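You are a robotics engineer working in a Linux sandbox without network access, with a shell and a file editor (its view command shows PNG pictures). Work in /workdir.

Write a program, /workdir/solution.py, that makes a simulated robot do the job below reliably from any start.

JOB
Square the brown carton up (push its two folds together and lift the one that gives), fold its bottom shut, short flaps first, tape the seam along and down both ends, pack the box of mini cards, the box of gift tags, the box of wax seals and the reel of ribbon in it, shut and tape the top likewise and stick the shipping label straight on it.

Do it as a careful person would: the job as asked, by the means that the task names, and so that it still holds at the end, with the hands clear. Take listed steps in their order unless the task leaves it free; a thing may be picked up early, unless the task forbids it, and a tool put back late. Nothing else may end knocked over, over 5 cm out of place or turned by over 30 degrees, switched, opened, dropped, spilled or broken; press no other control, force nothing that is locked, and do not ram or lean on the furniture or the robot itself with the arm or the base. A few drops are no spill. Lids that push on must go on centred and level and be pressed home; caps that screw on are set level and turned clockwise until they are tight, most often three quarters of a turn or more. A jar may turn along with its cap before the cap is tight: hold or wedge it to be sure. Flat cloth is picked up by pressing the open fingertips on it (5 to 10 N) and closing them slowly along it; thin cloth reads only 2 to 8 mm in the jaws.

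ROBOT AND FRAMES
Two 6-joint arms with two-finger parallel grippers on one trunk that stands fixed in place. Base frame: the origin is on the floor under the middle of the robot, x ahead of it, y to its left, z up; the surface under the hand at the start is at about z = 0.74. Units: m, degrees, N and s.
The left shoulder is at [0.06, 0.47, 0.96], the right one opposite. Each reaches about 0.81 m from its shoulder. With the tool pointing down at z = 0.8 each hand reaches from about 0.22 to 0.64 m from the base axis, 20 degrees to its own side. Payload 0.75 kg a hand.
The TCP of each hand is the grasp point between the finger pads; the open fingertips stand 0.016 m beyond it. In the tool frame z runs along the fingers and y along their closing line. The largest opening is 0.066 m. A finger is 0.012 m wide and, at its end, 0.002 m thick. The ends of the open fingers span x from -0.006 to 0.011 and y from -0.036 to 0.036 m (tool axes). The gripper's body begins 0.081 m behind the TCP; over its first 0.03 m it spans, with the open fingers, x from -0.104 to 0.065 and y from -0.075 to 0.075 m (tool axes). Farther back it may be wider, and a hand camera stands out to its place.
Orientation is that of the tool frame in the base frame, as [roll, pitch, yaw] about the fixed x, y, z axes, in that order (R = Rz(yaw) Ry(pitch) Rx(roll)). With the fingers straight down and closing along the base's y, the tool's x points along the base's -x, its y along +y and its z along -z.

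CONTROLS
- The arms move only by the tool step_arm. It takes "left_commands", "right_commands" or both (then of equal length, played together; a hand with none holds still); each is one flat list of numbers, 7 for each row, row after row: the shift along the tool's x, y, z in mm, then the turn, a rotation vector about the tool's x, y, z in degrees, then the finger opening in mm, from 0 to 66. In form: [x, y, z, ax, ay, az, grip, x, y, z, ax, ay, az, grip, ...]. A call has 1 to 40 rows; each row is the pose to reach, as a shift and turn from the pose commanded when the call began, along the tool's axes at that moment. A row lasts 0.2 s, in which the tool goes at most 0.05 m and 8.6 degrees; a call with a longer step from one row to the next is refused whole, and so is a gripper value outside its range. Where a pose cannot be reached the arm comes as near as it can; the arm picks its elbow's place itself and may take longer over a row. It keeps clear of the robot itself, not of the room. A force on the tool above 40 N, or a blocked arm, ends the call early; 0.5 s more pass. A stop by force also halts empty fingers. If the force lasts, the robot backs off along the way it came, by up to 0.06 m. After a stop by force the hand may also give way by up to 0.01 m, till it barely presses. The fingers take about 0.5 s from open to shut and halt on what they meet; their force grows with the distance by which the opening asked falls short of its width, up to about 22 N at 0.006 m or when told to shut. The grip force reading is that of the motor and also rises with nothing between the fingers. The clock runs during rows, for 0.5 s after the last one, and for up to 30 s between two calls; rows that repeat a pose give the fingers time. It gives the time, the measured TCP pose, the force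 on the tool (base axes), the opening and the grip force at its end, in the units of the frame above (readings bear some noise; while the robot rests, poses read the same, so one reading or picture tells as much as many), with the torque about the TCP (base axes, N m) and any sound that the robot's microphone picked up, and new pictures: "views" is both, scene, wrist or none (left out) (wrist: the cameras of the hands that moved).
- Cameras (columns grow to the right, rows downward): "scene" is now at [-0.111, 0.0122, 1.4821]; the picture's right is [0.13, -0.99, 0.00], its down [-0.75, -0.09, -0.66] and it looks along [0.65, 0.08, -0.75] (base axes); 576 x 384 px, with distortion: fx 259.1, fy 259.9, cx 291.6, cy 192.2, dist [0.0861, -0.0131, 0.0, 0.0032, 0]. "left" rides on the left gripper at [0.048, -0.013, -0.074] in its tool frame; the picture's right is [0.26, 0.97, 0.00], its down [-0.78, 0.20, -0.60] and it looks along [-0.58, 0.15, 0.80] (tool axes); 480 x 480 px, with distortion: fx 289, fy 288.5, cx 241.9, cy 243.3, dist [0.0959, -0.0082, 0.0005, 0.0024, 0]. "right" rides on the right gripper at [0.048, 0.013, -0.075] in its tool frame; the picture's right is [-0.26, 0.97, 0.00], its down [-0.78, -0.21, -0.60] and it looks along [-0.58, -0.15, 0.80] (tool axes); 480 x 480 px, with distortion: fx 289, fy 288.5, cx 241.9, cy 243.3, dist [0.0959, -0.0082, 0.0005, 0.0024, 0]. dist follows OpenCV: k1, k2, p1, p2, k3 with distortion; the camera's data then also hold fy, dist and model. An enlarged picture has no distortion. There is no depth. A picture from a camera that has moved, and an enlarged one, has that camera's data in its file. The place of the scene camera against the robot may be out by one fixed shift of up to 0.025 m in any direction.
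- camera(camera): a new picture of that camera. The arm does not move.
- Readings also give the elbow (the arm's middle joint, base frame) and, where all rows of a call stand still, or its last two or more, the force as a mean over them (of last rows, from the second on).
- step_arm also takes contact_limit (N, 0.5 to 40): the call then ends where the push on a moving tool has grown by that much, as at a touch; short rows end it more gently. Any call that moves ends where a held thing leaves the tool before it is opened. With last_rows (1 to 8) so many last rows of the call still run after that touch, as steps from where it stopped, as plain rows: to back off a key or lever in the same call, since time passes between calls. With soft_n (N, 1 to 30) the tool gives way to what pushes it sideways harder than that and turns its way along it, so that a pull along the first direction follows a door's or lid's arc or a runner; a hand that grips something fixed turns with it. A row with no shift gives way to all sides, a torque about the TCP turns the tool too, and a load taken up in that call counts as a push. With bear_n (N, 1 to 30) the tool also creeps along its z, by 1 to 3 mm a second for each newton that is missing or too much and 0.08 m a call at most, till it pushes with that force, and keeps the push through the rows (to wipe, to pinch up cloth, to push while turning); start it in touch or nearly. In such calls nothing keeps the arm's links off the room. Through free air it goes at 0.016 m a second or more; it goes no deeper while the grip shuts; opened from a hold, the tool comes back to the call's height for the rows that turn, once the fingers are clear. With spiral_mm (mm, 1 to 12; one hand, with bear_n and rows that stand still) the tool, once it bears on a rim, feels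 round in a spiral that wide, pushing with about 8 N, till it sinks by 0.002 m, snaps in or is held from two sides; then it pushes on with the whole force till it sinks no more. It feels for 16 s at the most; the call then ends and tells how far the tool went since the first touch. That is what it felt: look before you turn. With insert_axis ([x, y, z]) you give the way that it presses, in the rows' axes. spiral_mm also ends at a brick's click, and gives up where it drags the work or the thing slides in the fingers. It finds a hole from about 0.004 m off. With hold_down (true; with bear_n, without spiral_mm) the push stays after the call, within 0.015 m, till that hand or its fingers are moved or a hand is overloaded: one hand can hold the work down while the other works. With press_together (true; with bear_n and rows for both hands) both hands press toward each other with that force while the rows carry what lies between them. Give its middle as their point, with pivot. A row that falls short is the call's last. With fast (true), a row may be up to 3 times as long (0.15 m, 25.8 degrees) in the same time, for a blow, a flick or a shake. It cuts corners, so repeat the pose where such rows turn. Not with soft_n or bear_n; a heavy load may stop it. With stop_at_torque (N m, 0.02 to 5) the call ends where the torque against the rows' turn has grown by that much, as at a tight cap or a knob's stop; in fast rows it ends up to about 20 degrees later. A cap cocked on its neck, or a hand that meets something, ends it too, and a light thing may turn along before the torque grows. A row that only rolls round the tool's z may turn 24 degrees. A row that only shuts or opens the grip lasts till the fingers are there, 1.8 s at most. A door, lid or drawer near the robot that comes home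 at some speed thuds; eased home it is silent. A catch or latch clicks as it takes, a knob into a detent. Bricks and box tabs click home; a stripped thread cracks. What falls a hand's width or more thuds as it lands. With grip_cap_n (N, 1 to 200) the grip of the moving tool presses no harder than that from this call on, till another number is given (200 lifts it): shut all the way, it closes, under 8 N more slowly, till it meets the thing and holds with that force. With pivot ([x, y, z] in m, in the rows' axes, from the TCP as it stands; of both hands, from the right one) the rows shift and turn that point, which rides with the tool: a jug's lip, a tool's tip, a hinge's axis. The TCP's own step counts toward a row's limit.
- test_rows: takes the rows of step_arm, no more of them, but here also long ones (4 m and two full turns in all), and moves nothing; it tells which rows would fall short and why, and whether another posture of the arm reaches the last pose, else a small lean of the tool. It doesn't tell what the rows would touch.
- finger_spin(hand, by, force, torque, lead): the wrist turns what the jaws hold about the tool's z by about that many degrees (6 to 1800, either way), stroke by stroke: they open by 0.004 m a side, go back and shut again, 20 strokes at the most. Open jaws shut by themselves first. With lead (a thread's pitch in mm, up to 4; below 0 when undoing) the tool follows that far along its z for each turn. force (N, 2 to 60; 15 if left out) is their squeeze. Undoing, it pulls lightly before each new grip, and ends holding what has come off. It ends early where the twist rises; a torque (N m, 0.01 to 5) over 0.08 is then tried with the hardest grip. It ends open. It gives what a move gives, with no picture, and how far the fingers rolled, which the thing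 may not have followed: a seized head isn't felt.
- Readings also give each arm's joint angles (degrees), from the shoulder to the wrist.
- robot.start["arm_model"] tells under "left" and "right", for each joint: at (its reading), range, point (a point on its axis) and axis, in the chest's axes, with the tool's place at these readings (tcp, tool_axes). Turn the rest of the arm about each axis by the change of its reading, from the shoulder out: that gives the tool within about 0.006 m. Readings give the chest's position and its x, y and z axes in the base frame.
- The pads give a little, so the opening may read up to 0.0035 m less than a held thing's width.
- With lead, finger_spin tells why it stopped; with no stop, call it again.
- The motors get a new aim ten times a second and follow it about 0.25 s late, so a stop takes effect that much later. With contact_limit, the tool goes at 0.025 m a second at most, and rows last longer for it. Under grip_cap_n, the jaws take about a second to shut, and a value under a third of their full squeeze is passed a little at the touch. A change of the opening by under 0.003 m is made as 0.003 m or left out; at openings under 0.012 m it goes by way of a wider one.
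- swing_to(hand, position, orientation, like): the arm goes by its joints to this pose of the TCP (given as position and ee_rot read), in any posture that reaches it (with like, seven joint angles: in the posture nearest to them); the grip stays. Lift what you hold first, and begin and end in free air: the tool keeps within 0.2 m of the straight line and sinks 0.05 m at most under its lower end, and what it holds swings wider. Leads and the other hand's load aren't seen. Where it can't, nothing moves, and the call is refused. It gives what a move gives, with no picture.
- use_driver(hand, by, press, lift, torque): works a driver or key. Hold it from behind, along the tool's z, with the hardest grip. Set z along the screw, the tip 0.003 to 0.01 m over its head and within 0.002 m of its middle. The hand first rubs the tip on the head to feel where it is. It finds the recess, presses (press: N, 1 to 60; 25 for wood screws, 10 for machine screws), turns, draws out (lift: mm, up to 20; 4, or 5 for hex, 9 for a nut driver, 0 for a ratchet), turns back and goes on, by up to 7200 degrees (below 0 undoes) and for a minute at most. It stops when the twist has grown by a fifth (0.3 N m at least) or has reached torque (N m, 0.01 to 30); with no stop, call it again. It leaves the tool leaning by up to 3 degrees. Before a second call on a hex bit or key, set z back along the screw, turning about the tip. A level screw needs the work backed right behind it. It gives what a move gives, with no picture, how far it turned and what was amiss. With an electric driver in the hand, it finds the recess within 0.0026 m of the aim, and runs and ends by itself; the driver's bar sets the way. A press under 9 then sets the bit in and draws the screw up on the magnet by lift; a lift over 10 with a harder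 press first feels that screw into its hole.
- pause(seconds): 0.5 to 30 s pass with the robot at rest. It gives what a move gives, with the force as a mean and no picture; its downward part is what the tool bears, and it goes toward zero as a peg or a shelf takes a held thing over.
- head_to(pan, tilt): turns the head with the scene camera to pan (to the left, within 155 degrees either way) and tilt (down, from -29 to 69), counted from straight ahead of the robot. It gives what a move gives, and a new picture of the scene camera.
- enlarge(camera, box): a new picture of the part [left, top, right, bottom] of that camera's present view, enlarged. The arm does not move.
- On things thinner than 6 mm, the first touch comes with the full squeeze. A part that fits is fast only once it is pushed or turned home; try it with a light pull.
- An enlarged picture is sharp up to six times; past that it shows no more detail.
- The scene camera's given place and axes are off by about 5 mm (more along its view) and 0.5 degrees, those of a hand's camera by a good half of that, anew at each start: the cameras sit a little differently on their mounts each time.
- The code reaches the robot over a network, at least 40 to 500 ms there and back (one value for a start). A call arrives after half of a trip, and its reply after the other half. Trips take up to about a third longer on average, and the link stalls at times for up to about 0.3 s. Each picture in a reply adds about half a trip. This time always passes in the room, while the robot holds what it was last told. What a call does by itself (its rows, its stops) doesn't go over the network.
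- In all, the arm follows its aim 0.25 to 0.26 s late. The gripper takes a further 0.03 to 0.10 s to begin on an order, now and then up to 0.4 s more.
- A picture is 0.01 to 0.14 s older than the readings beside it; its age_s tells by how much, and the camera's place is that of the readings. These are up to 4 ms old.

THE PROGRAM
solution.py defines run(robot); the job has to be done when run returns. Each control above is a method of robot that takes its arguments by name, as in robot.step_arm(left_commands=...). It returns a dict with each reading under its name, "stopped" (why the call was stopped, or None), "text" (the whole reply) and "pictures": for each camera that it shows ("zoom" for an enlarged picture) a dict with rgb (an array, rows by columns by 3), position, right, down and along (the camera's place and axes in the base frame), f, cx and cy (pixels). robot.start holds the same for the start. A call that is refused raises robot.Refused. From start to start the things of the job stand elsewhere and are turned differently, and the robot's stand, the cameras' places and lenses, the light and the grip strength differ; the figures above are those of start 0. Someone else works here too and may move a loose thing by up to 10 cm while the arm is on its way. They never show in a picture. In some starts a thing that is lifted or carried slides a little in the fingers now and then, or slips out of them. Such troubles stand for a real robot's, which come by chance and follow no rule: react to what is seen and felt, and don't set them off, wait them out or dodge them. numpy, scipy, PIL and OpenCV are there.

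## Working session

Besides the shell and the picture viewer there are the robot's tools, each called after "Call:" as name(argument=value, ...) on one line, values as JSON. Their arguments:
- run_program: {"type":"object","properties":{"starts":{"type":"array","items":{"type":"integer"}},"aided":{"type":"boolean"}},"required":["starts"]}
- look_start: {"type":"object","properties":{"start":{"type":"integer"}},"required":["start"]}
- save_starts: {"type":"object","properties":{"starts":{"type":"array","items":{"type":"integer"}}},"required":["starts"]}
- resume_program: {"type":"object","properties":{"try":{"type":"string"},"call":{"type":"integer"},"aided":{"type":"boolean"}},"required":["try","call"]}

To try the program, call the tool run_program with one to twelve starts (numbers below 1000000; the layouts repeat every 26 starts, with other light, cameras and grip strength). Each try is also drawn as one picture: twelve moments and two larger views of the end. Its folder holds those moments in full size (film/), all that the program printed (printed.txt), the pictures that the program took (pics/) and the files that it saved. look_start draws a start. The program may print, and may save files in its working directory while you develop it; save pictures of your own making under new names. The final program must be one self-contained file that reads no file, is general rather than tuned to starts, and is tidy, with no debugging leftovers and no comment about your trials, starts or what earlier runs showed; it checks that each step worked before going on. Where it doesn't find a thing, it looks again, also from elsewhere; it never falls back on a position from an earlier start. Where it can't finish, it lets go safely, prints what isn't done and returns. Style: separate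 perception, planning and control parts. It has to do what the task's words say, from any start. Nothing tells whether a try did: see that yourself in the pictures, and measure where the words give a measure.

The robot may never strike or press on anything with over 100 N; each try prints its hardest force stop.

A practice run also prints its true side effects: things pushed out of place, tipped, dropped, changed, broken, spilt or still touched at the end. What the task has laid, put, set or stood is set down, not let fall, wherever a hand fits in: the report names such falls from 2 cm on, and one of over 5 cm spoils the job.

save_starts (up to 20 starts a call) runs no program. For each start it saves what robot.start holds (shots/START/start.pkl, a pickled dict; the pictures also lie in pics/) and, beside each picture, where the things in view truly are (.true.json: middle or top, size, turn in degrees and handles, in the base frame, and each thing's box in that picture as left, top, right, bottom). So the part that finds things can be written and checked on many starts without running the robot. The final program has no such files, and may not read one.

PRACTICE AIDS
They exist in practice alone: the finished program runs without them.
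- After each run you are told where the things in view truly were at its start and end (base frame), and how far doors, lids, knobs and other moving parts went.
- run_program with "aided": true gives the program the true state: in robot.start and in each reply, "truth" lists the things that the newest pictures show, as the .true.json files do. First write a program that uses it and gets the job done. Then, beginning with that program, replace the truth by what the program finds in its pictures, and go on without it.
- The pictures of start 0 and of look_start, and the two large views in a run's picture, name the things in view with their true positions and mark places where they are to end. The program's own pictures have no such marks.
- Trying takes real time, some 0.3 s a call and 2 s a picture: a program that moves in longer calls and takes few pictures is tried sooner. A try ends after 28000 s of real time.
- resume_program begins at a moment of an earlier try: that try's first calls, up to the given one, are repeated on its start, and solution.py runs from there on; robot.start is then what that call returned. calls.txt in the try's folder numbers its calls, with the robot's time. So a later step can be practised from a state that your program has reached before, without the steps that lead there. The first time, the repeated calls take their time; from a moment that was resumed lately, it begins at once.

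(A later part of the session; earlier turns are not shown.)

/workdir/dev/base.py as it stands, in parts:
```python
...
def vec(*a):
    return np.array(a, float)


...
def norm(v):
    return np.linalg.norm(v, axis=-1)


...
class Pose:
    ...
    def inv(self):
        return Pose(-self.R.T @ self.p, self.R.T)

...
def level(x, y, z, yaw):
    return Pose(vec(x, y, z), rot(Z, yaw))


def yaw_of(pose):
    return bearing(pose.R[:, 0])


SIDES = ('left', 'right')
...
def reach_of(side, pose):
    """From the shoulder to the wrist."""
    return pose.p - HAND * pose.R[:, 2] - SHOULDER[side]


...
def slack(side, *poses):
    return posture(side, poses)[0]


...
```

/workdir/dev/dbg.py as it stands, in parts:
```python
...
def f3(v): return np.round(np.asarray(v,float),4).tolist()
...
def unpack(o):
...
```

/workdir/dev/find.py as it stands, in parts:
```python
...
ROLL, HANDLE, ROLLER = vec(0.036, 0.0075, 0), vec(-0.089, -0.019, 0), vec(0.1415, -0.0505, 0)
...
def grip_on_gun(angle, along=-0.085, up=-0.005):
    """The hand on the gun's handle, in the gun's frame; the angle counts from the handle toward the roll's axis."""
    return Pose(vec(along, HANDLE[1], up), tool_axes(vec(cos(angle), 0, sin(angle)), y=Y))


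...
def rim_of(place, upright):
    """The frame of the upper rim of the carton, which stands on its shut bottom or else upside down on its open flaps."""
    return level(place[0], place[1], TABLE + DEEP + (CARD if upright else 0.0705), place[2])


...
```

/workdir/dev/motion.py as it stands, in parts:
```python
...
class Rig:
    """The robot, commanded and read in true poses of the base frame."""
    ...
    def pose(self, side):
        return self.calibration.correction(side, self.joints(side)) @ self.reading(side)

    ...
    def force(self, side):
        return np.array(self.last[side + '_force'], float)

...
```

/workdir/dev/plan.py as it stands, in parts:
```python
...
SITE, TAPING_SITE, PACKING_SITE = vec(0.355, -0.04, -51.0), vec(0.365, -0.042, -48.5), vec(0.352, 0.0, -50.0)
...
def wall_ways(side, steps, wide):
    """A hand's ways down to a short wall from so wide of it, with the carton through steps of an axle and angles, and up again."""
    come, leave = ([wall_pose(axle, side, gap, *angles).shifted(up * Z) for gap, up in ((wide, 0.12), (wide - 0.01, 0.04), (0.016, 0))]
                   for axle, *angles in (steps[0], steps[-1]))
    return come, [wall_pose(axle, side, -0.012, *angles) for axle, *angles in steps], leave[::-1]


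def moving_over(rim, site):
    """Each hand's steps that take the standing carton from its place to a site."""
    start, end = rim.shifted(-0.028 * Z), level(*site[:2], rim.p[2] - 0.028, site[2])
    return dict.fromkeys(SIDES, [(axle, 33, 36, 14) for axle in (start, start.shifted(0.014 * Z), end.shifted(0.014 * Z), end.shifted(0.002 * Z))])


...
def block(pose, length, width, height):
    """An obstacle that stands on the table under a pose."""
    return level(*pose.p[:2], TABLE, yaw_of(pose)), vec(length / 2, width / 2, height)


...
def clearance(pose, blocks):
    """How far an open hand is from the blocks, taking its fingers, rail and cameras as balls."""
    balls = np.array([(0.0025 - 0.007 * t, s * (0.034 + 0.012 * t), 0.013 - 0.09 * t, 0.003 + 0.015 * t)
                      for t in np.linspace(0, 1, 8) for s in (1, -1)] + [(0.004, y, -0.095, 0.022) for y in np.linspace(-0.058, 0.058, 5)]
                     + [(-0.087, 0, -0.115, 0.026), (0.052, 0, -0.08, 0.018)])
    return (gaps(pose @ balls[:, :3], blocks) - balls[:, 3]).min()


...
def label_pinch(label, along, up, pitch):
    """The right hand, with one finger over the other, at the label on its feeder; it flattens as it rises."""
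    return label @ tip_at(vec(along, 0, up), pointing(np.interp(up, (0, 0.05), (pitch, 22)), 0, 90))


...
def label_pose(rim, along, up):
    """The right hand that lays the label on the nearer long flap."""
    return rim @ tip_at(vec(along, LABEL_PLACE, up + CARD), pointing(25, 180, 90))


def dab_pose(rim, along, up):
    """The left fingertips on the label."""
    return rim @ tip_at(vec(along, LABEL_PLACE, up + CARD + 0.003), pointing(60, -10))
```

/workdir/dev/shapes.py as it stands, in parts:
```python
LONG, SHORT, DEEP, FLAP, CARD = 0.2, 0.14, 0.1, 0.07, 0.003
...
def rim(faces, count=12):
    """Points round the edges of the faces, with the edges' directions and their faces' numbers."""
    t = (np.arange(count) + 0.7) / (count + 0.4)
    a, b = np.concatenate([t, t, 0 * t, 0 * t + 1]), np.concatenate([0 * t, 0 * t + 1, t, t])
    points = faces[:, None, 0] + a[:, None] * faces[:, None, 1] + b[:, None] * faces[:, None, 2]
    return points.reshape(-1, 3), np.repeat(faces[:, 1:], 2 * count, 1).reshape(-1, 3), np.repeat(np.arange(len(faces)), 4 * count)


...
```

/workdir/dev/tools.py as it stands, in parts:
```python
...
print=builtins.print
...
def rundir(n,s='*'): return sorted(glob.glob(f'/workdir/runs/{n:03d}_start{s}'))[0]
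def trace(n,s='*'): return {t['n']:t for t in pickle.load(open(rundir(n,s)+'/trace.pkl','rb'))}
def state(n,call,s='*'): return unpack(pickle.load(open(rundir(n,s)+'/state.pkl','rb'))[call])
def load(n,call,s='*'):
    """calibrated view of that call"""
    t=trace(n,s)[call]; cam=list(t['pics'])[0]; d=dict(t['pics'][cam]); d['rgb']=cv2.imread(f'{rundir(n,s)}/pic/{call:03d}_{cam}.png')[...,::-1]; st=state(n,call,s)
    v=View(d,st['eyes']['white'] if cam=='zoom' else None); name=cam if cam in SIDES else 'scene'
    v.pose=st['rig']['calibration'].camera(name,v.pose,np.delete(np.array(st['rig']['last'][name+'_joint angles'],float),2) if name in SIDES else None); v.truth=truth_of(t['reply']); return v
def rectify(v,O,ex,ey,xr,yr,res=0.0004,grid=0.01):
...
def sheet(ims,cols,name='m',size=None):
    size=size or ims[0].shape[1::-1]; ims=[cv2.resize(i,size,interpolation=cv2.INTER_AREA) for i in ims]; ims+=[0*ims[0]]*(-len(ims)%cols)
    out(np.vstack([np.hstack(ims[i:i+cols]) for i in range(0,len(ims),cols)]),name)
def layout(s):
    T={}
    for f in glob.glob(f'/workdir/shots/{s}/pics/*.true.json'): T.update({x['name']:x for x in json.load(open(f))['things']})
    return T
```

```bash
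cd /workdir && grep -E "kin roller|grip |heard" runs/098_start66/log.txt | cut -c1-200 | sed 's/bb=.*TRUE/TRUE/; s/carton \[[^]]*\] [-0-9.]*//' | head -60; cat > /tmp/seq.py <<'E'
exec(open('/workdir/dev/tools.py').read())
import re
def seq(n,s,k,lo=0,hi=99):
    L=open(rundir(n,s)+'/log.txt').read(); c0=int(re.findall(r'#(\d+) in 8',L)[k]); c1=int(re.findall(r'#(\d+) down kin',L)[k])
    G=[(int(a),[float(x) for x in b.split()]) for a,b in re.findall(r'#(\d+) grip \S+ \[([^\]]*)\]',L)]; grip=grip_on_gun(*[g for c,g in G if c<c0][-1])
    T=trace(n,s); S=pickle.load(open(rundir(n,s)+'/state.pkl','rb')); o=[]
    for c in range(c0-1,c1+3):
        t=T[c]
        if t['name']!='step_arm' or 'right_commands' not in t['args']: continue
        st=unpack(S[c]); rim=st['job']['rim']; g=Rig.__new__(Rig); g.__dict__.update(st['rig'])
        goal=rim.inv()@(g.goal('right')@grip.inv()); now=rim.inv()@(g.pose('right')@grip.inv())
        heard=' '.join(l[7:] for l in t['reply']['text'].split('\n') if 'heard' in l)
        F=rim.R.T@g.force('right')
        o.append(f"{c} to({1000*(goal@ROLLER)[0]:.0f},{1000*(goal@ROLLER)[2]-3:.0f}) at({1000*(now@ROLLER)[0]:.0f},{1000*(now@ROLLER)[2]-3:.0f}) F{F[0]:.0f},{F[2]:.0f} {heard}")
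    print(s,k,' | '.join(o[lo:hi]))
if __name__=='__main__':
    import sys
    for a in sys.argv[2:]: seq(int(sys.argv[1]),*map(int,a.split(',')))
E
python3 /tmp/seq.py 98 66,0 66,1 66,2 73,1
```

```text
#236 grip 0.62 [31.718  -0.0859 -0.0102]
#238 grip 0.65 [43.7233 -0.0863 -0.0112]
#240 grip 0.6 [43.1663 -0.0858 -0.0102]
#246 in 8 kin roller [-95.0, -0.8, -46.3] w 0.0228 F [6.0, -11.0, -8.0]  TRUE roller [-111.3, 4.0, -52.3] beta 0.4 side 1.0 turn 1.1
#251 landed 0.000 kin roller [-91.2, 2.5, 14.7] w 0.0218 F [-8.0, 13.0, 11.0]  TRUE roller [-85.5, -2.6, 10.6] beta 3.0 side 1.0 turn 1.5
#261 pressed 0.093 kin roller [107.1, 0.7, -15.6] w 0.0228 F [21.0, 14.0, -7.0]  TRUE roller [118.2, 5.5, -40.4] beta 61.9 side -1.0 turn -0.7
#263 down kin roller [106.6, -0.5, -34.4] w 0.0228 F [8.0, 0.0, 1.0]  TRUE roller [118.8, 4.0, -60.6] beta 61.3 side -1.0 turn -0.3
  #265 step_arm stopped=None ['heard: snap']
#267 grip 0.54 [26.2255 -0.0892 -0.0076]
#316 grip 0.64 [32.5022 -0.0862 -0.0108]
#318 grip 0.65 [43.0062 -0.0863 -0.0121]
#320 grip 0.61 [42.5593 -0.0837 -0.0114]
#325 in 8 kin roller [-94.2, -5.4, -45.6] w 0.0231 F [8.0, -14.0, -12.0]  TRUE roller [-109.7, 0.7, -52.9] beta -0.0 side 1.0 turn 3.2
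#330 landed 0.000 kin roller [-90.5, -1.2, 16.8] w 0.0218 F [-7.0, 10.0, 8.0]  TRUE roller [-85.1, -4.9, 10.9] beta 2.6 side 1.0 turn 3.2
#341 pressed 0.093 kin roller [107.9, -0.6, -19.4] w 0.0231 F [22.0, 13.0, -7.0]  TRUE roller [119.1, -0.5, -47.8] beta 60.0 side -2.0 turn -0.2
#343 down kin roller [107.1, -0.3, -37.5] w 0.0231 F [9.0, 1.0, 1.0]  TRUE roller [118.9, 1.7, -65.6] beta 60.1 side -1.0 turn -0.3
  #345 step_arm stopped=None ['heard: snap']
#347 grip 0.54 [25.021  -0.089  -0.0081]
#396 grip 0.59 [30.8996 -0.0858 -0.0066]
#398 grip 0.63 [42.4462 -0.0854 -0.0089]
#400 grip 0.59 [42.1777 -0.0855 -0.0067]
#404 in 8 kin roller [-94.8, 1.1, -49.7] w 0.0228 F [3.0, -7.0, -6.0]  TRUE roller [-110.5, 5.0, -55.0] beta -0.0 side 1.0 turn -0.8
#409 landed 0.003 kin roller [-91.3, 7.1, 15.3] w 0.0218 F [-6.0, 12.0, 14.0]  TRUE roller [-84.7, 3.8, 10.6] beta 3.0 side 2.0 turn 2.0
#418 pressed 0.093 kin roller [108.4, 2.4, -11.5] w 0.0228 F [22.0, 14.0, -7.0]  TRUE roller [117.7, 7.0, -37.2] beta 62.7 side 0.0 turn 0.5
#420 down kin roller [107.7, 1.3, -30.5] w 0.0228 F [9.0, 1.0, 1.0]  TRUE roller [118.2, 6.3, -57.2] beta 62.1 side 1.0 turn 0.7
  #422 step_arm stopped=None ['heard: snap']
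#424 grip 0.51 [25.8128 -0.0894 -0.0047]
66 0 245 to(-72,-49) at(-95,-46) F6,-8  | 247 to(-68,-22) at(-94,-19) F7,-13 rip | 248 to(-61,-3) at(-91,-2) F7,-14 rip | 249 to(-88,21) at(-92,28) F9,-15  | 250 to(-89,-10) at(-91,15) F-8,11 rip | 252 to(-50,-10) at(-58,15) F-7,12 rip | 255 to(100,-10) at(96,15) F-2,9 rip, rip, rip, rip, rip | 256 to(104,16) at(101,23) F0,-14  | 257 to(127,2) at(125,10) F2,2  | 258 to(126,-10) at(125,-1) F1,1  | 259 to(126,-10) at(125,-8) F5,-5  | 260 to(93,-10) at(107,-16) F21,-7 rip | 262 to(93,-32) at(107,-34) F8,1 rip | 264 to(100,-46) at(109,-42) F9,-2  | 265 to(160,80) at(160,84) F-3,-19 snap
66 1 324 to(-72,-49) at(-94,-46) F8,-12  | 326 to(-68,-22) at(-94,-19) F7,-14 rip | 327 to(-61,-3) at(-91,-1) F5,-10 rip | 328 to(-88,21) at(-92,29) F8,-15  | 329 to(-89,-10) at(-91,17) F-7,8 rip | 331 to(-50,-10) at(-59,17) F-7,12 rip | 334 to(100,-10) at(96,17) F-1,5 rip, rip, rip, rip | 335 to(104,16) at(99,25) F0,-16  | 336 to(127,2) at(126,11) F1,1  | 337 to(126,-10) at(126,-2) F2,1  | 338 to(126,-10) at(127,-6) F-13,-4  | 339 to(126,-10) at(126,-12) F-1,-4  | 340 to(93,-10) at(108,-19) F22,-7 rip | 342 to(93,-32) at(107,-37) F9,1  | 344 to(100,-46) at(111,-42) F11,3  | 345 to(160,80) at(162,83) F-2,-18 snap
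66 2 403 to(-72,-49) at(-95,-50) F3,-6  | 405 to(-68,-22) at(-95,-25) F8,-14 rip | 406 to(-61,-0) at(-93,-5) F8,-15 rip | 407 to(-88,24) at(-92,25) F6,-12  | 408 to(-89,-10) at(-91,15) F-6,14 rip | 410 to(-50,-10) at(-60,15) F-4,7 rip | 413 to(100,-10) at(92,16) F-2,10 rip, rip, rip, rip, rip | 414 to(104,16) at(101,20) F-1,-14  | 415 to(127,2) at(126,6) F3,0  | 416 to(126,-10) at(125,-7) F2,1  | 417 to(93,-10) at(108,-12) F22,-7 rip | 419 to(93,-32) at(108,-30) F9,1 rip | 421 to(100,-46) at(108,-41) F11,0  | 422 to(160,80) at(158,84) F-3,-19 snap
73 1 600 to(-72,-49) at(-97,-47) F9,-8  | 602 to(-68,-22) at(-93,-21) F4,-10 rip | 603 to(-61,-3) at(-90,-3) F9,-12 rip | 604 to(-88,21) at(-94,21) F2,-11  | 605 to(-89,-10) at(-95,14) F-9,11 rip | 607 to(-50,-10) at(-64,15) F-8,10 rip | 610 to(100,-10) at(89,15) F-2,10 rip, rip, rip, rip, rip | 611 to(104,16) at(99,30) F2,-11  | 612 to(127,2) at(121,9) F-0,1  | 613 to(126,-10) at(121,5) F3,4  | 614 to(126,-10) at(125,-13) F-2,0  | 615 to(93,-10) at(110,-24) F23,-10 snap, rip | 617 to(93,-32) at(110,-40) F9,1 snap, rip | 619 to(100,-46) at(117,-46) F12,-2 rip | 620 to(160,80) at(161,78) F1,-12 snap
```

```bash
cd /workdir && cat > /tmp/near.py <<'E'
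exec(open('/workdir/dev/tools.py').read())
import re,sys
n=int(sys.argv[1]); ims=[]
for s in map(int,sys.argv[2:]):
    L=open(rundir(n,s)+'/log.txt').read(); T=trace(n,s)
    for c in map(int,re.findall(r'#(\d+) leg',L)):
        z=max(k for k,t in T.items() if k<=c and t['name']=='enlarge'); hz=max(k for k,t in T.items() if k<=c and t['name']=='camera'); J=state(n,c-1,s)['job']; rim=J['rim']
        o=[]
        for w,e in ((load(n,z,s),-1),(load(n,hz,s),1)):
            im=rectify(w,rim@vec(e*(LONG/2+CARD),0,0),e*rim.R[:,1],Z,(-0.05,0.05),(-0.1,0.015),0.001,0)
            o.append(np.uint8(np.clip(im*(110/np.median(im[40:100].mean(2))),0,255)))
        im=np.vstack(o); cv2.putText(im,f'{s}:{c}',(2,12),0,0.45,(255,255,255)); ims.append(im)
sheet(ims,13)
E
python3 /tmp/near.py 98 $(seq 66 77) && echo ok
```

```text
ok
```

View /workdir/out/m.png

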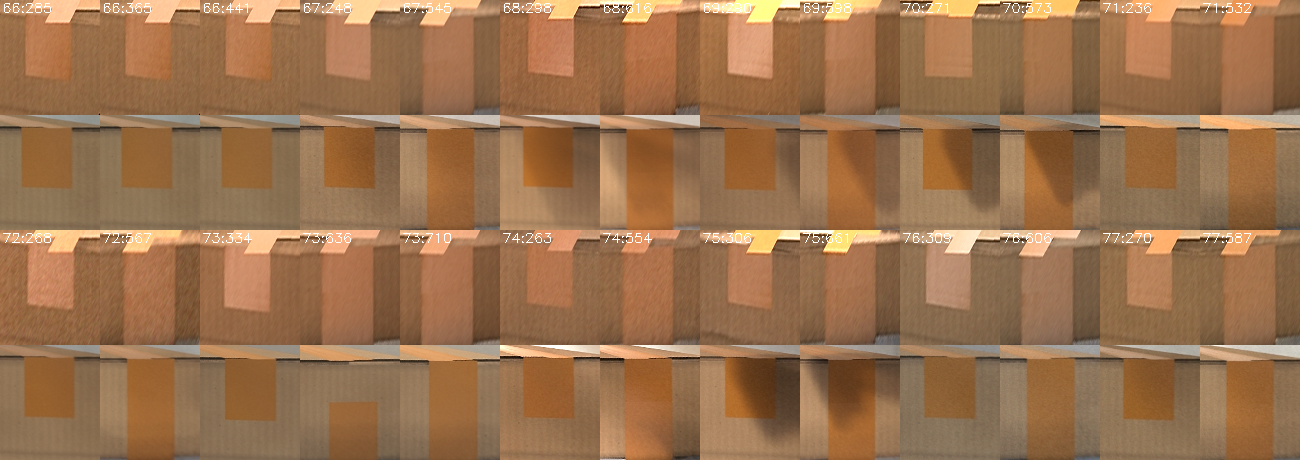

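```bash
cd /workdir && grep -hE "pressed" runs/098_start*/log.txt | sed -E 's/.*pressed (\S+) kin roller \[([^]]*)\].*TRUE roller \[([^]]*)\] beta (\S+).*/\1 kin \2 true \3 b \4/' | awk '{printf "%s k%s t%s b%s | ", $1,$5,$9,$11}'; echo; grep -hE "landed" runs/098_start*/log.txt | sed -E 's/.*landed (\S+) kin roller \[([^]]*)\].*TRUE roller \[([^]]*)\] beta (\S+).*/\1 kin \2 true \3 b \4/' | awk '{printf "%s k%s t%s%s | ", $1,$3,$7,$8}'; echo; grep -c "in 12" runs/098_start*/log.txt | cut -d: -f2 | tr '\n' ' '; echo; sed -n '/=== label/,$p' runs/098_start74/log.txt | cut -c1-260 | grep -v "stopped=" | head -20; sed -n '/=== label/,$p' runs/098_start72/log.txt | cut -c1-260
```

```text
0.093 k-15.6 t-40.4 b61.9 | 0.093 k-19.4 t-47.8 b60.0 | 0.093 k-11.5 t-37.2 b62.7 | 0.093 k-18.1 t-46.3 b60.9 | 0.093 k-13.3 t-41.0 b61.4 | 0.093 k-16.2 t-42.3 b62.0 | 0.093 k-14.8 t-41.8 b62.1 | 0.093 k-16.2 t-40.4 b61.4 | 0.093 k-13.9 t-41.2 b60.1 | 0.093 k-16.3 t-40.6 b61.3 | 0.093 k-13.8 t-39.0 b61.5 | 0.093 k-20.5 t-47.4 b61.4 | 0.093 k-13.3 t-39.7 b61.5 | 0.093 k-16.4 t-45.4 b61.4 | 0.093 k-16.5 t-47.1 b60.7 | 0.093 k-18.2 t-46.5 b60.8 | 0.093 k-23.6 t-51.1 b60.1 | 0.093 k-18.9 t-47.1 b61.2 | 0.093 k-17.9 t-47.6 b60.1 | 0.093 k-15.3 t-40.9 b62.0 | 0.083 k-13.8 t-37.5 b60.1 | 0.093 k-14.9 t-41.1 b60.7 | 0.093 k-17.8 t-43.5 b61.9 | 0.093 k-15.8 t-48.9 b60.7 | 0.093 k-16.6 t-47.9 b59.9 | 0.093 k-14.9 t-43.0 b60.3 | 
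0.000 k-91.2, t-85.5,-2.6, | 0.000 k-90.5, t-85.1,-4.9, | 0.003 k-91.3, t-84.7,3.8, | 0.000 k-88.5, t-86.5,-3.6, | 0.000 k-92.7, t-92.0,3.5, | 0.000 k-89.9, t-86.3,6.5, | 0.007 k-89.1, t-87.5,-0.9, | 0.000 k-90.4, t-86.2,0.8, | 0.006 k-91.0, t-86.6,3.0, | 0.000 k-90.4, t-87.6,-2.4, | 0.000 k-92.2, t-89.8,0.0, | 0.000 k-92.3, t-87.1,2.8, | 0.011 k-92.8, t-86.6,6.5, | 0.000 k-88.4, t-83.1,-3.3, | 0.000 k-93.2, t-87.4,-6.9, | 0.000 k-94.2, t-93.5,7.0, | 0.000 k-94.6, t-94.1,-2.8, | 0.009 k-92.9, t-91.8,-2.6, | 0.000 k-86.5, t-88.2,-7.7, | 0.000 k-91.1, t-89.6,-3.5, | 0.000 k-86.5, t-82.9,-3.9, | 0.000 k-91.8, t-87.8,-7.4, | 0.000 k-90.9, t-90.2,-2.6, | 0.003 k-91.8, t-90.3,-1.0, | 0.000 k-89.8, t-84.3,-1.2, | 0.000 k-96.6, t-91.9,4.0, | 
0 0 0 0 0 0 0 0 0 0 0 0 
=== label from call 554 t=1079.6
#555 standing [0.3665, -0.0406] [-49.4, 88.7, 90.2, 92.0, 89.9, 92.0] 0.73  TRUE
label 0.75 [0.6165, -0.1136] 2.0
tape gun 0.94 [0.4287, -0.2958] 5.9
pitch 22 12.909967368484757
#561 TROUBLE an arm was stopped: stopped in row 4 (right hand): the force on the tool passed its limit at 42 N (the readings are from after the stop) ['stick:2040', 'fetch:2001', 'go:1211']
#564 standing [0.3882, -0.0315] [-50.8, 89.1, 90.1, 92.0, 90.1, 92.0] 0.67  TRUE
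#574 carried centre [363.7, -45.9, 800.5] yaw -47.0 roll -0.5 dip 2.8 tips [-101.0, 1.0, 22.7] [106.4, 3.4, 24.6]
#576 down centre [363.7, -44.8, 795.0] yaw -47.0 roll -0.1 dip 2.4 tips [-99.8, -0.0, 23.5] [107.7, 2.9, 23.8]
#578 left centre [362.3, -41.2, 791.0] yaw -51.1 roll 0.0 dip -0.0 tips [-117.9, -3.4, 25.8] [121.5, 9.0, 31.4]
#582 standing [0.3653, -0.0409] [-49.8, 88.8, 90.5, 92.0, 90.0, 92.0] 0.73  TRUE
label 0.75 [0.6165, -0.1136] 2.0
tape gun 0.94 [0.4287, -0.2958] 5.9
pitch 22 13.429763152711274
#588 TROUBLE an arm was stopped: stopped in row 4 (right hand): the force on the tool passed its limit at 42 N (the readings are from after the stop) ['stick:2040', 'fetch:2001', 'go:1211']
#591 standing [0.3869, -0.0322] [-51.1, 88.9, 90.1, 92.0, 90.0, 92.0] 0.73  TRUE
label 0.76 [0.6165, -0.1136] 2.0
tape gun 0.94 [0.4287, -0.2958] 5.9
pitch 22 13.00632294978982
FAILED Stopped('an arm was stopped: stopped in row 4 (right hand): the force on the tool passed its limit at 42 N (the readings are from after the stop)') ['run:2051', 'persist:1420', 'stick:2040', 'fetch:2001', 'go:1211', 'play:2139', 'play:1198', 'check:1176
=== label from call 567 t=1106.8
#568 standing [0.3488, -0.0562] [-51.9, 89.0, 90.1, 92.0, 90.1, 92.0] 0.71  TRUE 0.3483 -0.055 -51.9 88.0 bt=90.0 rt=90.2
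label 0.78 [0.7144, -0.2722] 13.0
tape gun 0.93 [0.4729, -0.3584] 29.6
pitch 38 16.391772382848018
#578 label r tip=[0.6807, -0.2809, 0.8188] err=[2.3, -0.4, 6.8] rerr=[0.3, -1.1, -0.4] w=0.0045 gf=21.4 q=[18, 43, 88, 56, -6, 38]
#582 label r tip=[0.6741, -0.2813, 0.8188] err=[0.7, 0.4, 6.8] rerr=[0.3, -0.6, -0.0] w=0.0048 gf=20.8 q=[18, 42, 89, 51, -5, 43]
#587 label r tip=[0.6699, -0.2832, 0.8122] err=[1.3, -0.4, 0.2] rerr=[0.3, -0.0, -0.1] w=0.0051 gf=21.1 q=[18, 42, 90, 47, -6, 48]
#588 TROUBLE the label could not be taken ['stick:2040', 'fetch:2003', 'pinch:1991']
#591 standing [0.3488, -0.0563] [-51.9, 89.0, 90.1, 92.0, 90.1, 92.0] 0.69  TRUE 0.3483 -0.055 -51.9 88.0 bt=90.0 rt=90.2
label 0.83 [0.7139, -0.2715] 13.0
tape gun 0.93 [0.4729, -0.3584] 29.6
pitch 38 16.359763134676655
#603 label r tip=[0.6877, -0.2781, 0.8234] err=[4.0, 0.3, 11.4] rerr=[0.4, -0.8, -0.3] w=0.0003 gf=20.4 q=[18, 43, 85, 80, -4, 15]
#608 hover label in top [-3.4, -38.3, 51.0] yaw 0.9 tilt 35 [0.87, 0.924]
#626 standing [0.3545, -0.0703] [-50.7, 89.2, 90.1, 92.0, 90.1, 92.0] 0.69  TRUE 0.3542 -0.0691 -50.7 88.0 bt=90.1 rt=90.0
stuck 0.79619473 [4.5, -40.9, 3.0] 0.0
#628 end label in top [5.1, -39.4, -3.0] yaw 0.7 tilt 0 [0.843, 0.843]
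wall 2389 s, sim 1232.8 calls 628
```

```bash
cd /workdir && grep -h "label r tip" runs/098_start*/log.txt runs/096_start*/log.txt | cut -c1-140; grep -h "^pitch" runs/098_start*/log.txt | cut -c1-8 | tr '\n' ' '; python3 - <<'E'
exec(open('/workdir/dev/tools.py').read())
T=trace(98,72)
for c in range(572,606):
    t=T[c]; r=t['reply']; print(c,t['name'],r.get('right_position'),r.get('right_force'),r.get('right_grip_width'),t['args'].get('right_commands',[0])[-1], [l for l in r['text'].split('\n') if 'heard' in l])
ims=[cv2.imread(rundir(98,72)+f'/pic/{c:03d}_zoom.png')[...,::-1] for c in (570,593)]
sheet(ims,2,size=(640,430))
E
```

```text
#558 label r tip=[0.675, -0.1587, 0.822] err=[3.3, 0.7, 10.0] rerr=[0.3, -0.9, -0.4] w=0.0004 gf=22.1 q=[35, 54, 75, 65, -32, 39]
#629 label r tip=[0.6242, -0.2628, 0.8237] err=[4.1, 0.1, 11.7] rerr=[0.5, -1.1, -0.6] w=0.0 gf=33.5 q=[30, 42, 104, 42, -38, 66]
#609 label r tip=[0.7114, -0.294, 0.8233] err=[4.1, 2.3, 11.3] rerr=[0.7, -1.6, 0.1] w=0.0 gf=30.0 q=[13, 46, 83, -24, -9, 112]
#585 label r tip=[0.6012, -0.2472, 0.8196] err=[3.0, 1.2, 7.6] rerr=[0.3, -0.9, 0.0] w=0.0001 gf=29.8 q=[24, 38, 112, 17, -39, 81]
#545 label r tip=[0.7222, -0.3371, 0.8226] err=[3.3, -0.8, 10.6] rerr=[-0.2, -1.1, -0.3] w=0.0001 gf=30.4 q=[25, 55, 73, 76, -43, 36]
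#578 label r tip=[0.6807, -0.2809, 0.8188] err=[2.3, -0.4, 6.8] rerr=[0.3, -1.1, -0.4] w=0.0045 gf=21.4 q=[18, 43, 88, 56, -6, 38]
#582 label r tip=[0.6741, -0.2813, 0.8188] err=[0.7, 0.4, 6.8] rerr=[0.3, -0.6, -0.0] w=0.0048 gf=20.8 q=[18, 42, 89, 51, -5, 43]
#587 label r tip=[0.6699, -0.2832, 0.8122] err=[1.3, -0.4, 0.2] rerr=[0.3, -0.0, -0.1] w=0.0051 gf=21.1 q=[18, 42, 90, 47, -6, 48]
#603 label r tip=[0.6877, -0.2781, 0.8234] err=[4.0, 0.3, 11.4] rerr=[0.4, -0.8, -0.3] w=0.0003 gf=20.4 q=[18, 43, 85, 80, -4, 15]
#722 label r tip=[0.7031, -0.3009, 0.8208] err=[3.2, 0.1, 8.8] rerr=[0.1, -0.7, -0.0] w=0.0 gf=33.0 q=[24, 50, 83, 63, -38, 48]
#690 label r tip=[0.5616, -0.2234, 0.8162] err=[2.1, 0.7, 4.2] rerr=[0.1, -0.8, -0.2] w=0.0023 gf=29.4 q=[38, 39, 110, 56, -48, 63]
#694 label r tip=[0.5563, -0.2246, 0.8234] err=[1.8, -0.5, 11.4] rerr=[0.6, -1.4, -0.4] w=0.0002 gf=27.6 q=[39, 38, 112, 56, -49, 64]
#617 label r tip=[0.728, -0.3371, 0.8224] err=[4.5, -0.3, 10.4] rerr=[0.2, -1.5, 0.1] w=0.0 gf=33.0 q=[16, 50, 84, 33, -28, 64]
#599 label r tip=[0.5955, -0.2399, 0.8196] err=[2.0, 1.1, 7.6] rerr=[0.2, -1.3, -0.2] w=0.0002 gf=33.5 q=[34, 41, 106, 55, -44, 66]
#618 label r tip=[0.6124, -0.3546, 0.8233] err=[5.7, 0.7, 11.3] rerr=[0.3, -1.6, 0.1] w=0.0 gf=29.3 q=[6, 32, 110, 139, 18, -59]
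#736 label r tip=[0.4723, -0.2765, 0.8151] err=[2.1, -0.5, 3.1] rerr=[0.3, -0.9, 0.1] w=0.0043 gf=32.6 q=[37, 31, 137, 27, -60, 84]
#640 label r tip=[0.6522, -0.1678, 0.8213] err=[1.5, -0.6, 9.3] rerr=[0.3, -1.0, -0.2] w=0.0003 gf=22.0 q=[35, 50, 85, 56, -33, 52]
#654 label r tip=[0.6252, -0.3087, 0.8194] err=[0.5, -0.2, 7.4] rerr=[-0.0, -1.2, -0.1] w=0.0003 gf=24.4 q=[26, 41, 106, 46, -44, 62]
#643 label r tip=[0.6228, -0.2689, 0.8188] err=[4.4, 0.6, 6.8] rerr=[0.2, -1.4, -0.4] w=0.0 gf=33.1 q=[27, 42, 105, 47, -42, 61]
#591 label r tip=[0.6611, -0.2901, 0.823] err=[2.6, 1.5, 11.0] rerr=[-0.1, -1.5, -0.1] w=0.0 gf=32.6 q=[26, 45, 97, 35, -35, 65]
pitch 22 pitch 22 pitch 33 pitch 22 pitch 22 pitch 38 pitch 38 pitch 22 pitch 22 pitch 22 pitch 22 pitch 22 pitch 22 pitch 22 572 enlarge None None None 0 []
573 swing_to [0.5807, -0.306, 0.9309] [3.0, 0.6, 6.8] 0.0657 0 []
574 step_arm [0.6202, -0.2947, 0.8274] [-13.5, -4.1, 5.1] 0.0327 32.9 []
575 step_arm [0.6224, -0.2948, 0.8296] [-2.5, -0.7, -9.3] 0.0327 32.9 []
576 step_arm [0.6244, -0.2951, 0.8351] [12.7, 5.9, -9.0] 0.0327 32.9 []
577 step_arm [0.665, -0.2861, 0.8212] [-12.7, -1.6, 8.8] 0.0327 32.9 []
578 step_arm [0.6678, -0.286, 0.8271] [-16.1, -2.2, 13.3] 0.0045 0.0 []
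579 step_arm [0.6707, -0.2847, 0.8352] [-0.1, -0.7, -0.9] 0.0333 32.9 []
580 step_arm [0.6612, -0.287, 0.8234] [10.8, 2.8, -9.0] 0.0333 32.9 []
581 step_arm [0.6598, -0.2868, 0.822] [-3.8, -0.4, 1.5] 0.0333 32.9 []
582 step_arm [0.6614, -0.2864, 0.8272] [-9.5, -2.9, 9.6] 0.0048 0.0 []
583 step_arm [0.6632, -0.2856, 0.8333] [-3.2, 0.0, 1.0] 0.033 32.9 []
584 step_arm [0.6563, -0.2868, 0.8253] [10.6, 1.3, -6.0] 0.033 32.9 []
585 step_arm [0.6541, -0.2895, 0.8177] [-7.7, -2.0, 6.4] 0.033 32.9 []
586 step_arm [0.6569, -0.2884, 0.8205] [-12.1, -1.8, 8.6] 0.033 32.9 []
587 step_arm [0.6573, -0.2882, 0.8208] [-14.1, -1.9, 7.9] 0.0051 0.0 []
588 step_arm [0.6573, -0.288, 0.8209] [-1.0, 1.7, -0.5] 0.0333 32.9 []
589 step_arm [0.636, -0.2918, 1.0305] [-0.5, 1.0, -8.7] 0.0333 32.9 []
590 swing_to [0.2508, -0.4187, 1.0961] [10.0, 4.3, 6.8] 0.0333 0 []
591 enlarge None None None 0 []
592 head_to [0.2495, -0.4199, 1.0956] [8.7, 2.0, 3.5] 0.0333 0 []
593 enlarge None None None 0 []
594 head_to [0.2488, -0.4203, 1.0953] [5.5, 1.4, 2.4] 0.0333 0 []
595 enlarge None None None 0 []
596 swing_to [0.5801, -0.3052, 0.9309] [2.5, 1.1, 6.8] 0.0333 0 []
597 step_arm [0.6209, -0.2938, 0.827] [-13.1, -2.7, 5.4] 0.0333 32.9 []
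598 step_arm [0.6229, -0.295, 0.8305] [9.3, 2.9, -9.5] 0.0333 32.9 []
599 step_arm [0.6213, -0.2959, 0.8331] [15.0, 5.1, -9.0] 0.0333 32.9 []
600 step_arm [0.6218, -0.2946, 0.8357] [1.7, 0.6, -9.5] 0.0333 32.9 []
601 step_arm [0.6695, -0.2824, 0.8221] [-11.7, -1.0, 8.4] 0.0333 32.9 []
602 step_arm [0.6712, -0.2843, 0.8209] [-9.8, -1.3, 9.8] 0.0333 32.9 []
603 step_arm [0.6748, -0.2834, 0.8315] [-14.2, -2.3, 15.1] 0.0003 0.0 []
604 step_arm [0.5743, -0.3072, 0.8609] [13.9, 4.5, -10.3] 0.0003 0.0 []
605 step_arm [0.3658, -0.1288, 0.9774] [-14.2, -6.2, 0.8] 0.0003 0.0 []
```

View /workdir/out/m.png

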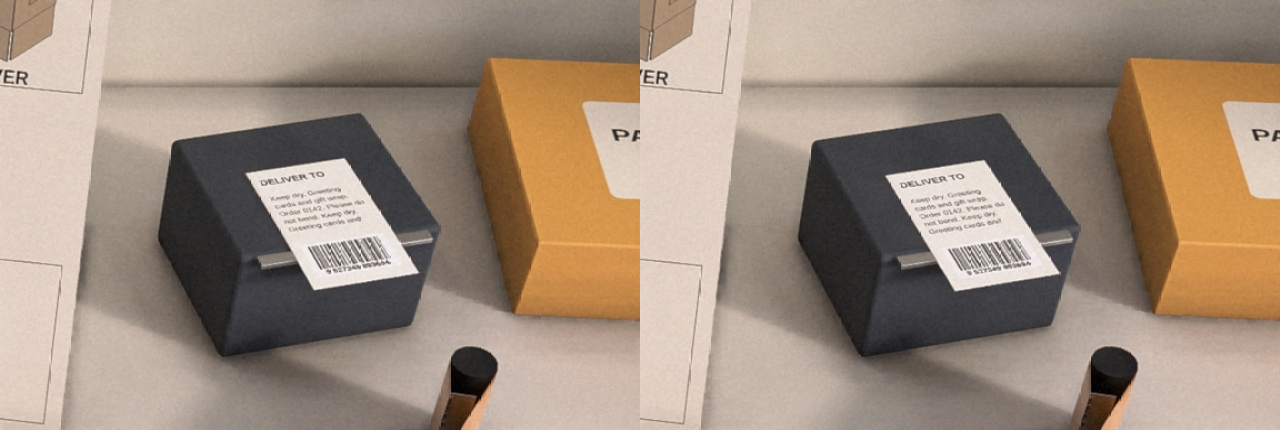

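```bash
cd /workdir && ls runs/081*/pic runs/082*/pic runs/080*/pic 2>/dev/null | tr '\n' ' '; cat exp/a24.py | head -30; python3 -c "
exec(open('/workdir/dev/tools.py').read())
T=layout(20)
for k,v in T.items():
    if 'label' in k or 'feed' in k: print(k,v)"
```

```text
runs/080_start16/pic: 398_zoom.png 400_zoom.png 402_zoom.png 404_zoom.png 406_zoom.png 408_zoom.png 410_zoom.png 412_zoom.png  runs/081_start16/pic: 465_scene.png 466_zoom.png 467_zoom.png 468_scene.png 469_zoom.png 475_right.png 479_right.png 483_right.png 484_zoom.png  runs/082_start16/pic: 491_zoom.png 493_zoom.png 495_zoom.png 498_zoom.png 500_zoom.png 502_zoom.png 505_zoom.png 508_zoom.png def lab(g,J,tag=''):
    t=g.fresh.get('shipping label')
    if not t: print(tag,'label not in view'); return
    C,w=true_carton(g); top=level(*C.p[:2],J.rim.p[2]+CARD,yaw_of(C))
    print(f'#{g.n}',tag,'label in top',mm(top.inv()@np.array(t['centre'])),'yaw',round(wrap(t['yaw']+90-yaw_of(C),180),1),'tilt',t['tilt'],t['foot_top_z'],'in hand',mm(g.pose('right').inv()@np.array(t['centre'])),'carton',mm(C.p[:2]),round(yaw_of(C),1))
def main(g,J):
    J.eyes.scene(); g.look((0.78,0,0.85),0.13)
    J.see_standing((90,92,90,92),3)
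    s,L=find_label(J.eyes.scene()); s,L=find_label(J.eyes.close_up(L.p,0.12),L.p); print(s,L,yaw_of(L),g.fresh['shipping label'])
    T=lambda s,h: L@tip_at(vec(s,0,h),pointing(22,0,90))
    rim=J.rim
    U=lambda s,h,pitch=25: rim@tip_at(vec(s,-0.037,h+CARD),pointing(pitch,180,90))
    a,b=T(-0.15,0.13),U(0.05,0.12)
    way=[a.toward(b,t) for t in np.linspace(0,1,7)]
    g.swing('right',T(-0.12,0.12),T(-0.03,0),*way,U(0.03,0)); g.go({'right':T(-0.08,0.012)},grip=24); g.settle('right'); J.eyes.hand('right')
    g.go({'right':T(-0.03,-0.003)},speed=0.05); g.show('at',['right'])
    g.jaws('right',0); g.show('shut',['right'])
    g.go({'right':[T(-0.07,0.01),T(-0.13,0.04)]},speed=0.04); J.eyes.hand('right')
    g.go({'right':way},speed=0.12); g.go({'right':U(0.03,0.06)},speed=0.08); g.settle('right'); g.show('over',['right'])
    J.eyes.hand('right'); g.look(rim.p,0.14); lab(g,J,'hover')
run=experiment(main,('079_start16',464))
shipping label {'name': 'shipping label', 'centre': [0.712, -0.267, 0.815], 'size': [0.06, 0.1, 0.0], 'yaw': -77.0, 'tilt': 0, 'foot_top_z': [0.814, 0.816]}
```

```bash
cd /workdir && cat /tmp/lab.py | head -20; python3 - <<'E'
exec(open('/workdir/dev/tools.py').read())
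for s in range(26):
    T=layout(s); t=T['shipping label']; label=level(*t['centre'],t['yaw']+90)
    o=[]
    for d in (0,0.03,0.06,0.09,0.12):
        site=TAPING_SITE+vec(-0.2*d,d,0); rim=rim_of(site,True); b=[block(rim,LONG+0.006,SHORT+0.006,DEEP+0.006)]
        c=min(clearance(label_pinch(label,a,u,22),b) for a,u in ((-0.08,0.0),(-0.13,0.04),(-0.12,0.12)))
        o.append(f'{1000*c:.0f}')
    if float(o[0])<70: print(s,f3(label.p[:2]),round(yaw_of(label)),*o)
for d in (0,0.03,0.06,0.09,0.12):
    site=TAPING_SITE+vec(-0.2*d,d,0); rim=rim_of(site,True)
    print(d,round(slack('right',label_pose(rim,0.05,0.12),label_pose(rim,0.02,0),label_pose(rim,0.13,0.08)),1),round(norm(reach_of('right',label_pose(rim,0.02,0))),3),round(slack('left',dab_pose(rim,-0.07,0.1),dab_pose(rim,0.04,0)),1),[round(slack(s,*wall_ways(s,moving_over(rim_of(TAPING_SITE,True),site)[s],0.04)[1]),1) for s in SIDES])
E
```

```text
exec(open('/workdir/dev/clear.py').read())
LAY=pickle.load(open('/workdir/dev/layouts.pkl','rb'))
for sp in (vec(0.52,-0.3,TABLE),vec(0.45,-0.42,TABLE),vec(0.66,-0.26,TABLE)): P=over_view('right',sp); print(P,comfort('right',P))
rim=rim_of(TAPING_SITE,True)
for s in range(26):
    T=LAY[s]; gun=level(T['G'][0],T['G'][1],TABLE+0.029,T['G'][2]); label=level(T['L'][0],T['L'][1],0.815,T['L'][2]+90)
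    B=tool_blocks(gun,label)[:2]; pitch=label_pitch(label,gun)
    high, before, pinch, *out = (label_pinch(label, *step, pitch) for step in ((-0.12, 0.12), (-0.08, 0.012), (-0.03, -0.003), (-0.07, 0.01), (-0.13, 0.04), (-0.15, 0.13)))
    way = [out[-1].toward(label_pose(rim, 0.05, 0.12), t) for t in np.linspace(0, 1, 7)]
    P=[before,pinch,*out]
    dense=lambda L:[a.toward(b,t) for a,b in zip(L,L[1:]) for t in np.linspace(0,1,8)]
    print(s,pitch,f"{1000*min(gaps(allpts('right',p,0.03),B).min() for p in P):4.0f}",path('right',dense([high,before,pinch])),path('right',dense([high,*P,*way,label_pose(rim,0.014,0.07),label_pose(rim,0.03,0)])),end=' | ' if s%3<2 else '\n')
4 [0.605, -0.26] 3 53 78 106 135 165
7 [0.673, -0.206] 7 56 79 103 128 154
9 [0.69, -0.204] 7 64 87 112 137 162
10 [0.673, -0.165] 6 22 49 73 96 121
12 [0.648, -0.27] 0 68 92 119 147 176
15 [0.705, -0.162] 4 34 60 85 109 134
16 [0.648, -0.27] 0 68 92 119 147 176
22 [0.609, -0.114] 2 -22 -19 -4 22 43
23 [0.598, -0.22] 0 18 38 60 87 115
25 [0.628, -0.237] 0 39 58 83 110 139
0 24.1 0.491 25.7 [np.float64(41.2), np.float64(32.7)]
0.03 22.4 0.501 31.7 [np.float64(41.2), np.float64(32.0)]
0.06 20.4 0.514 36.9 [np.float64(41.2), np.float64(30.7)]
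0.09 18.0 0.527 41.7 [np.float64(39.8), np.float64(29.1)]
0.12 15.0 0.543 46.2 [np.float64(35.0), np.float64(27.2)]
```

```bash
cd /workdir && grep -B7 -A4 "#266 TROUBLE" runs/098_start71/log.txt | cut -c1-230; echo; grep -B5 -A14 "#531 TROUBLE" runs/098_start75/log.txt | cut -c1-230 ; echo; grep -B4 -A4 "#76 TROUBLE" runs/098_start77/log.txt | cut -c1-230
```

```text
#237 standing [0.3594, -0.0423] [-45.7, 92.5, 89.9, 92.0, 89.7, 92.0] 0.7  TRUE 0.3576 -0.0447 -45.8 87.2 fb=90.3 rb=90.7
#247 carried centre [373.4, -7.9, 870.8] yaw -84.8 roll -178.2 dip 1.0 tips [-104.7, -2.7, -18.3] [103.0, 0.4, -21.5]
#249 down centre [373.4, -6.9, 861.0] yaw -84.9 roll 180.0 dip 0.0 tips [-105.4, -3.1, -17.0] [103.3, 1.9, -21.8]
#251 left centre [368.5, -6.0, 860.0] yaw -88.9 roll 180.0 dip 0.0 tips [-121.3, 1.9, -21.6] [118.7, -1.8, -25.8]
#255 standing [0.3692, -0.0044] [-89.6, 93.4, 89.7, 92.0, 89.7, 91.8] 0.62  TRUE 0.3685 -0.0062 -89.0 87.2 lb=92.5 rb=90.0
#265 carried centre [373.7, -5.7, 809.6] yaw -88.9 roll -1.1 dip 0.0 tips [-103.8, 5.7, 27.1] [101.8, 5.1, 28.8]
  #266 step_arm stopped=stopped in row 3 (left hand): the force on the tool passed its limit at 40 N (the readings []
#266 TROUBLE an arm was stopped: stopped in row 3 (left hand): the force on the tool passed its limit at 40 N (the readings are from after the stop) ['turn_over:1913', 'carry:1679', 'go:1211']
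#271 standing [0.3775, -0.007] [-90.6, 88.6, 90.0, 92.0, 89.9, 92.0] 0.45  TRUE
#273 standing [0.3774, -0.0071] [-90.6, 88.7, 90.0, 92.0, 89.8, 92.0] 0.47 [0.45, 0.47] TRUE
#274 standing [0.376, -0.0042] [-90.5, 86.9, -1.7, -1.2, 1.3, 0.7] 0.65  TRUE
#275 standing [0.3757, -0.0041] [-90.6, 86.8, -2.5, -1.4, 1.8, 0.9] 0.66  TRUE

#516 carried centre [368.2, -39.9, 802.7] yaw -44.6 roll 3.7 dip 2.0 tips [-102.7, -4.1, 21.1] [107.1, -5.7, 22.8]
#518 down centre [369.5, -39.5, 793.0] yaw -45.4 roll -0.0 dip 0.8 tips [-102.4, -4.7, 20.5] [107.4, -5.4, 23.2]
#520 left centre [364.9, -34.9, 791.0] yaw -49.5 roll 0.0 dip 0.0 tips [-117.3, -8.2, 24.8] [122.5, 0.7, 27.3]
#524 standing [0.3631, -0.0387] [-50.4, 88.6, -60.9, 88.1, -51.8, 88.2] 0.69  TRUE
  #531 step_arm stopped=stopped in row 21 (right hand): the force on the tool passed its limit at 40 N (the readin []
#531 TROUBLE an arm was stopped: stopped in row 21 (right hand): the force on the tool passed its limit at 40 N (the readings are from after the stop) ['seal:1883', 'fold_long_flaps:1740', 'go:1211']
#536 standing [0.3482, -0.047] [-55.5, 89.7, 92.9, 92.1, 92.5, 92.0] 0.56  TRUE 0.3486 -0.0447 -56.0 87.3 bt=7.8 rt=87.7
#546 carried centre [368.4, -39.5, 801.5] yaw -46.6 roll -0.5 dip 2.0 tips [-102.3, -5.9, 19.4] [107.1, -2.6, 23.8]
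#548 down centre [367.4, -40.5, 793.0] yaw -46.6 roll -0.0 dip 0.8 tips [-102.3, -5.1, 18.7] [107.1, -1.9, 22.3]
#550 left centre [366.2, -37.2, 791.0] yaw -50.3 roll 0.0 dip -0.0 tips [-120.4, -9.5, 22.8] [122.7, 1.9, 26.7]
#554 standing [0.3648, -0.0395] [-50.1, 89.7, 93.3, 92.1, 92.7, 92.0] 0.55  TRUE
#556 standing [0.3648, -0.0395] [-50.1, 89.7, 93.3, 92.1, 92.7, 92.0] 0.55 [0.55, 0.54] TRUE
#564 standing [0.3632, -0.0469] [-52.5, 92.7, 85.0, 92.0, 85.2, 92.4] 0.2  TRUE 0.3396 -0.0647 -48.7 87.3 bb=90.0 bt=90.3 fb=90.0 ft=-69.4 lt=90.0 rb=89.7 rt=90.0
#564 TROUBLE the carton is not as it should be ['seal:1883', 'fold_long_flaps:1742', 'see_standing:1331']
#569 standing [0.3418, -0.0702] [-44.7, 89.9, -34.7, 89.9, 37.4, 91.4] 0.52  TRUE 0.3422 -0.0682 -44.6 87.3 bt=37.2 rt=88.5
#571 standing [0.3414, -0.0702] [-44.6, 90.1, -34.5, 89.4, 37.4, 92.0] 0.53  TRUE 0.3422 -0.0682 -44.6 87.3 bt=37.2 rt=88.5
#580 carried centre [369.0, -43.1, 801.0] yaw -47.0 roll -0.1 dip 2.4 tips [-101.8, -8.0, 21.8] [107.9, -1.7, 23.4]
#582 down centre [368.7, -42.8, 793.0] yaw -46.2 roll -0.0 dip 0.8 tips [-102.4, -6.2, 21.8] [107.0, -1.9, 23.1]
#584 left centre [366.5, -38.4, 791.0] yaw -51.1 roll 0.0 dip 0.0 tips [-118.6, -10.9, 26.4] [121.2, 5.0, 27.0]
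#588 standing [0.364, -0.0413] [-50.2, 90.1, -33.4, 89.2, 37.2, 92.0] 0.56  TRUE

#66 carry box of mini cards left [0.295, 0.4177, 0.7721]
#72 hand box of mini cards left (0, 2, 0) 0.95 [0.6, -0.1, 0.0] 0.0
   width 0.0542
  #76 step_arm stopped=stopped in row 6 (left hand): the held thing left the tool; the commanded pose is now the  []
#76 TROUBLE an arm was stopped: stopped in row 6 (left hand): the held thing left the tool ['stand_up:1636', 'square:1619', 'make_room:1529']
tape gun 0.93 [0.5025, -0.4353] 5.4
label 0.73 [0.6305, -0.2416] -1.0
#86 goods [(0.93, [0.3739, 0.2239], -92), (0.87, [0.6013, 0.2339], -33), (0.83, [0.4719, 0.2099], 23), (0.85, [0.5566, 0.0719], 0)]
#86 flat [0.3959, -0.0712, -69.0137] -> [0.3959, -0.0712, -69.0137] ['box of mini cards']
```

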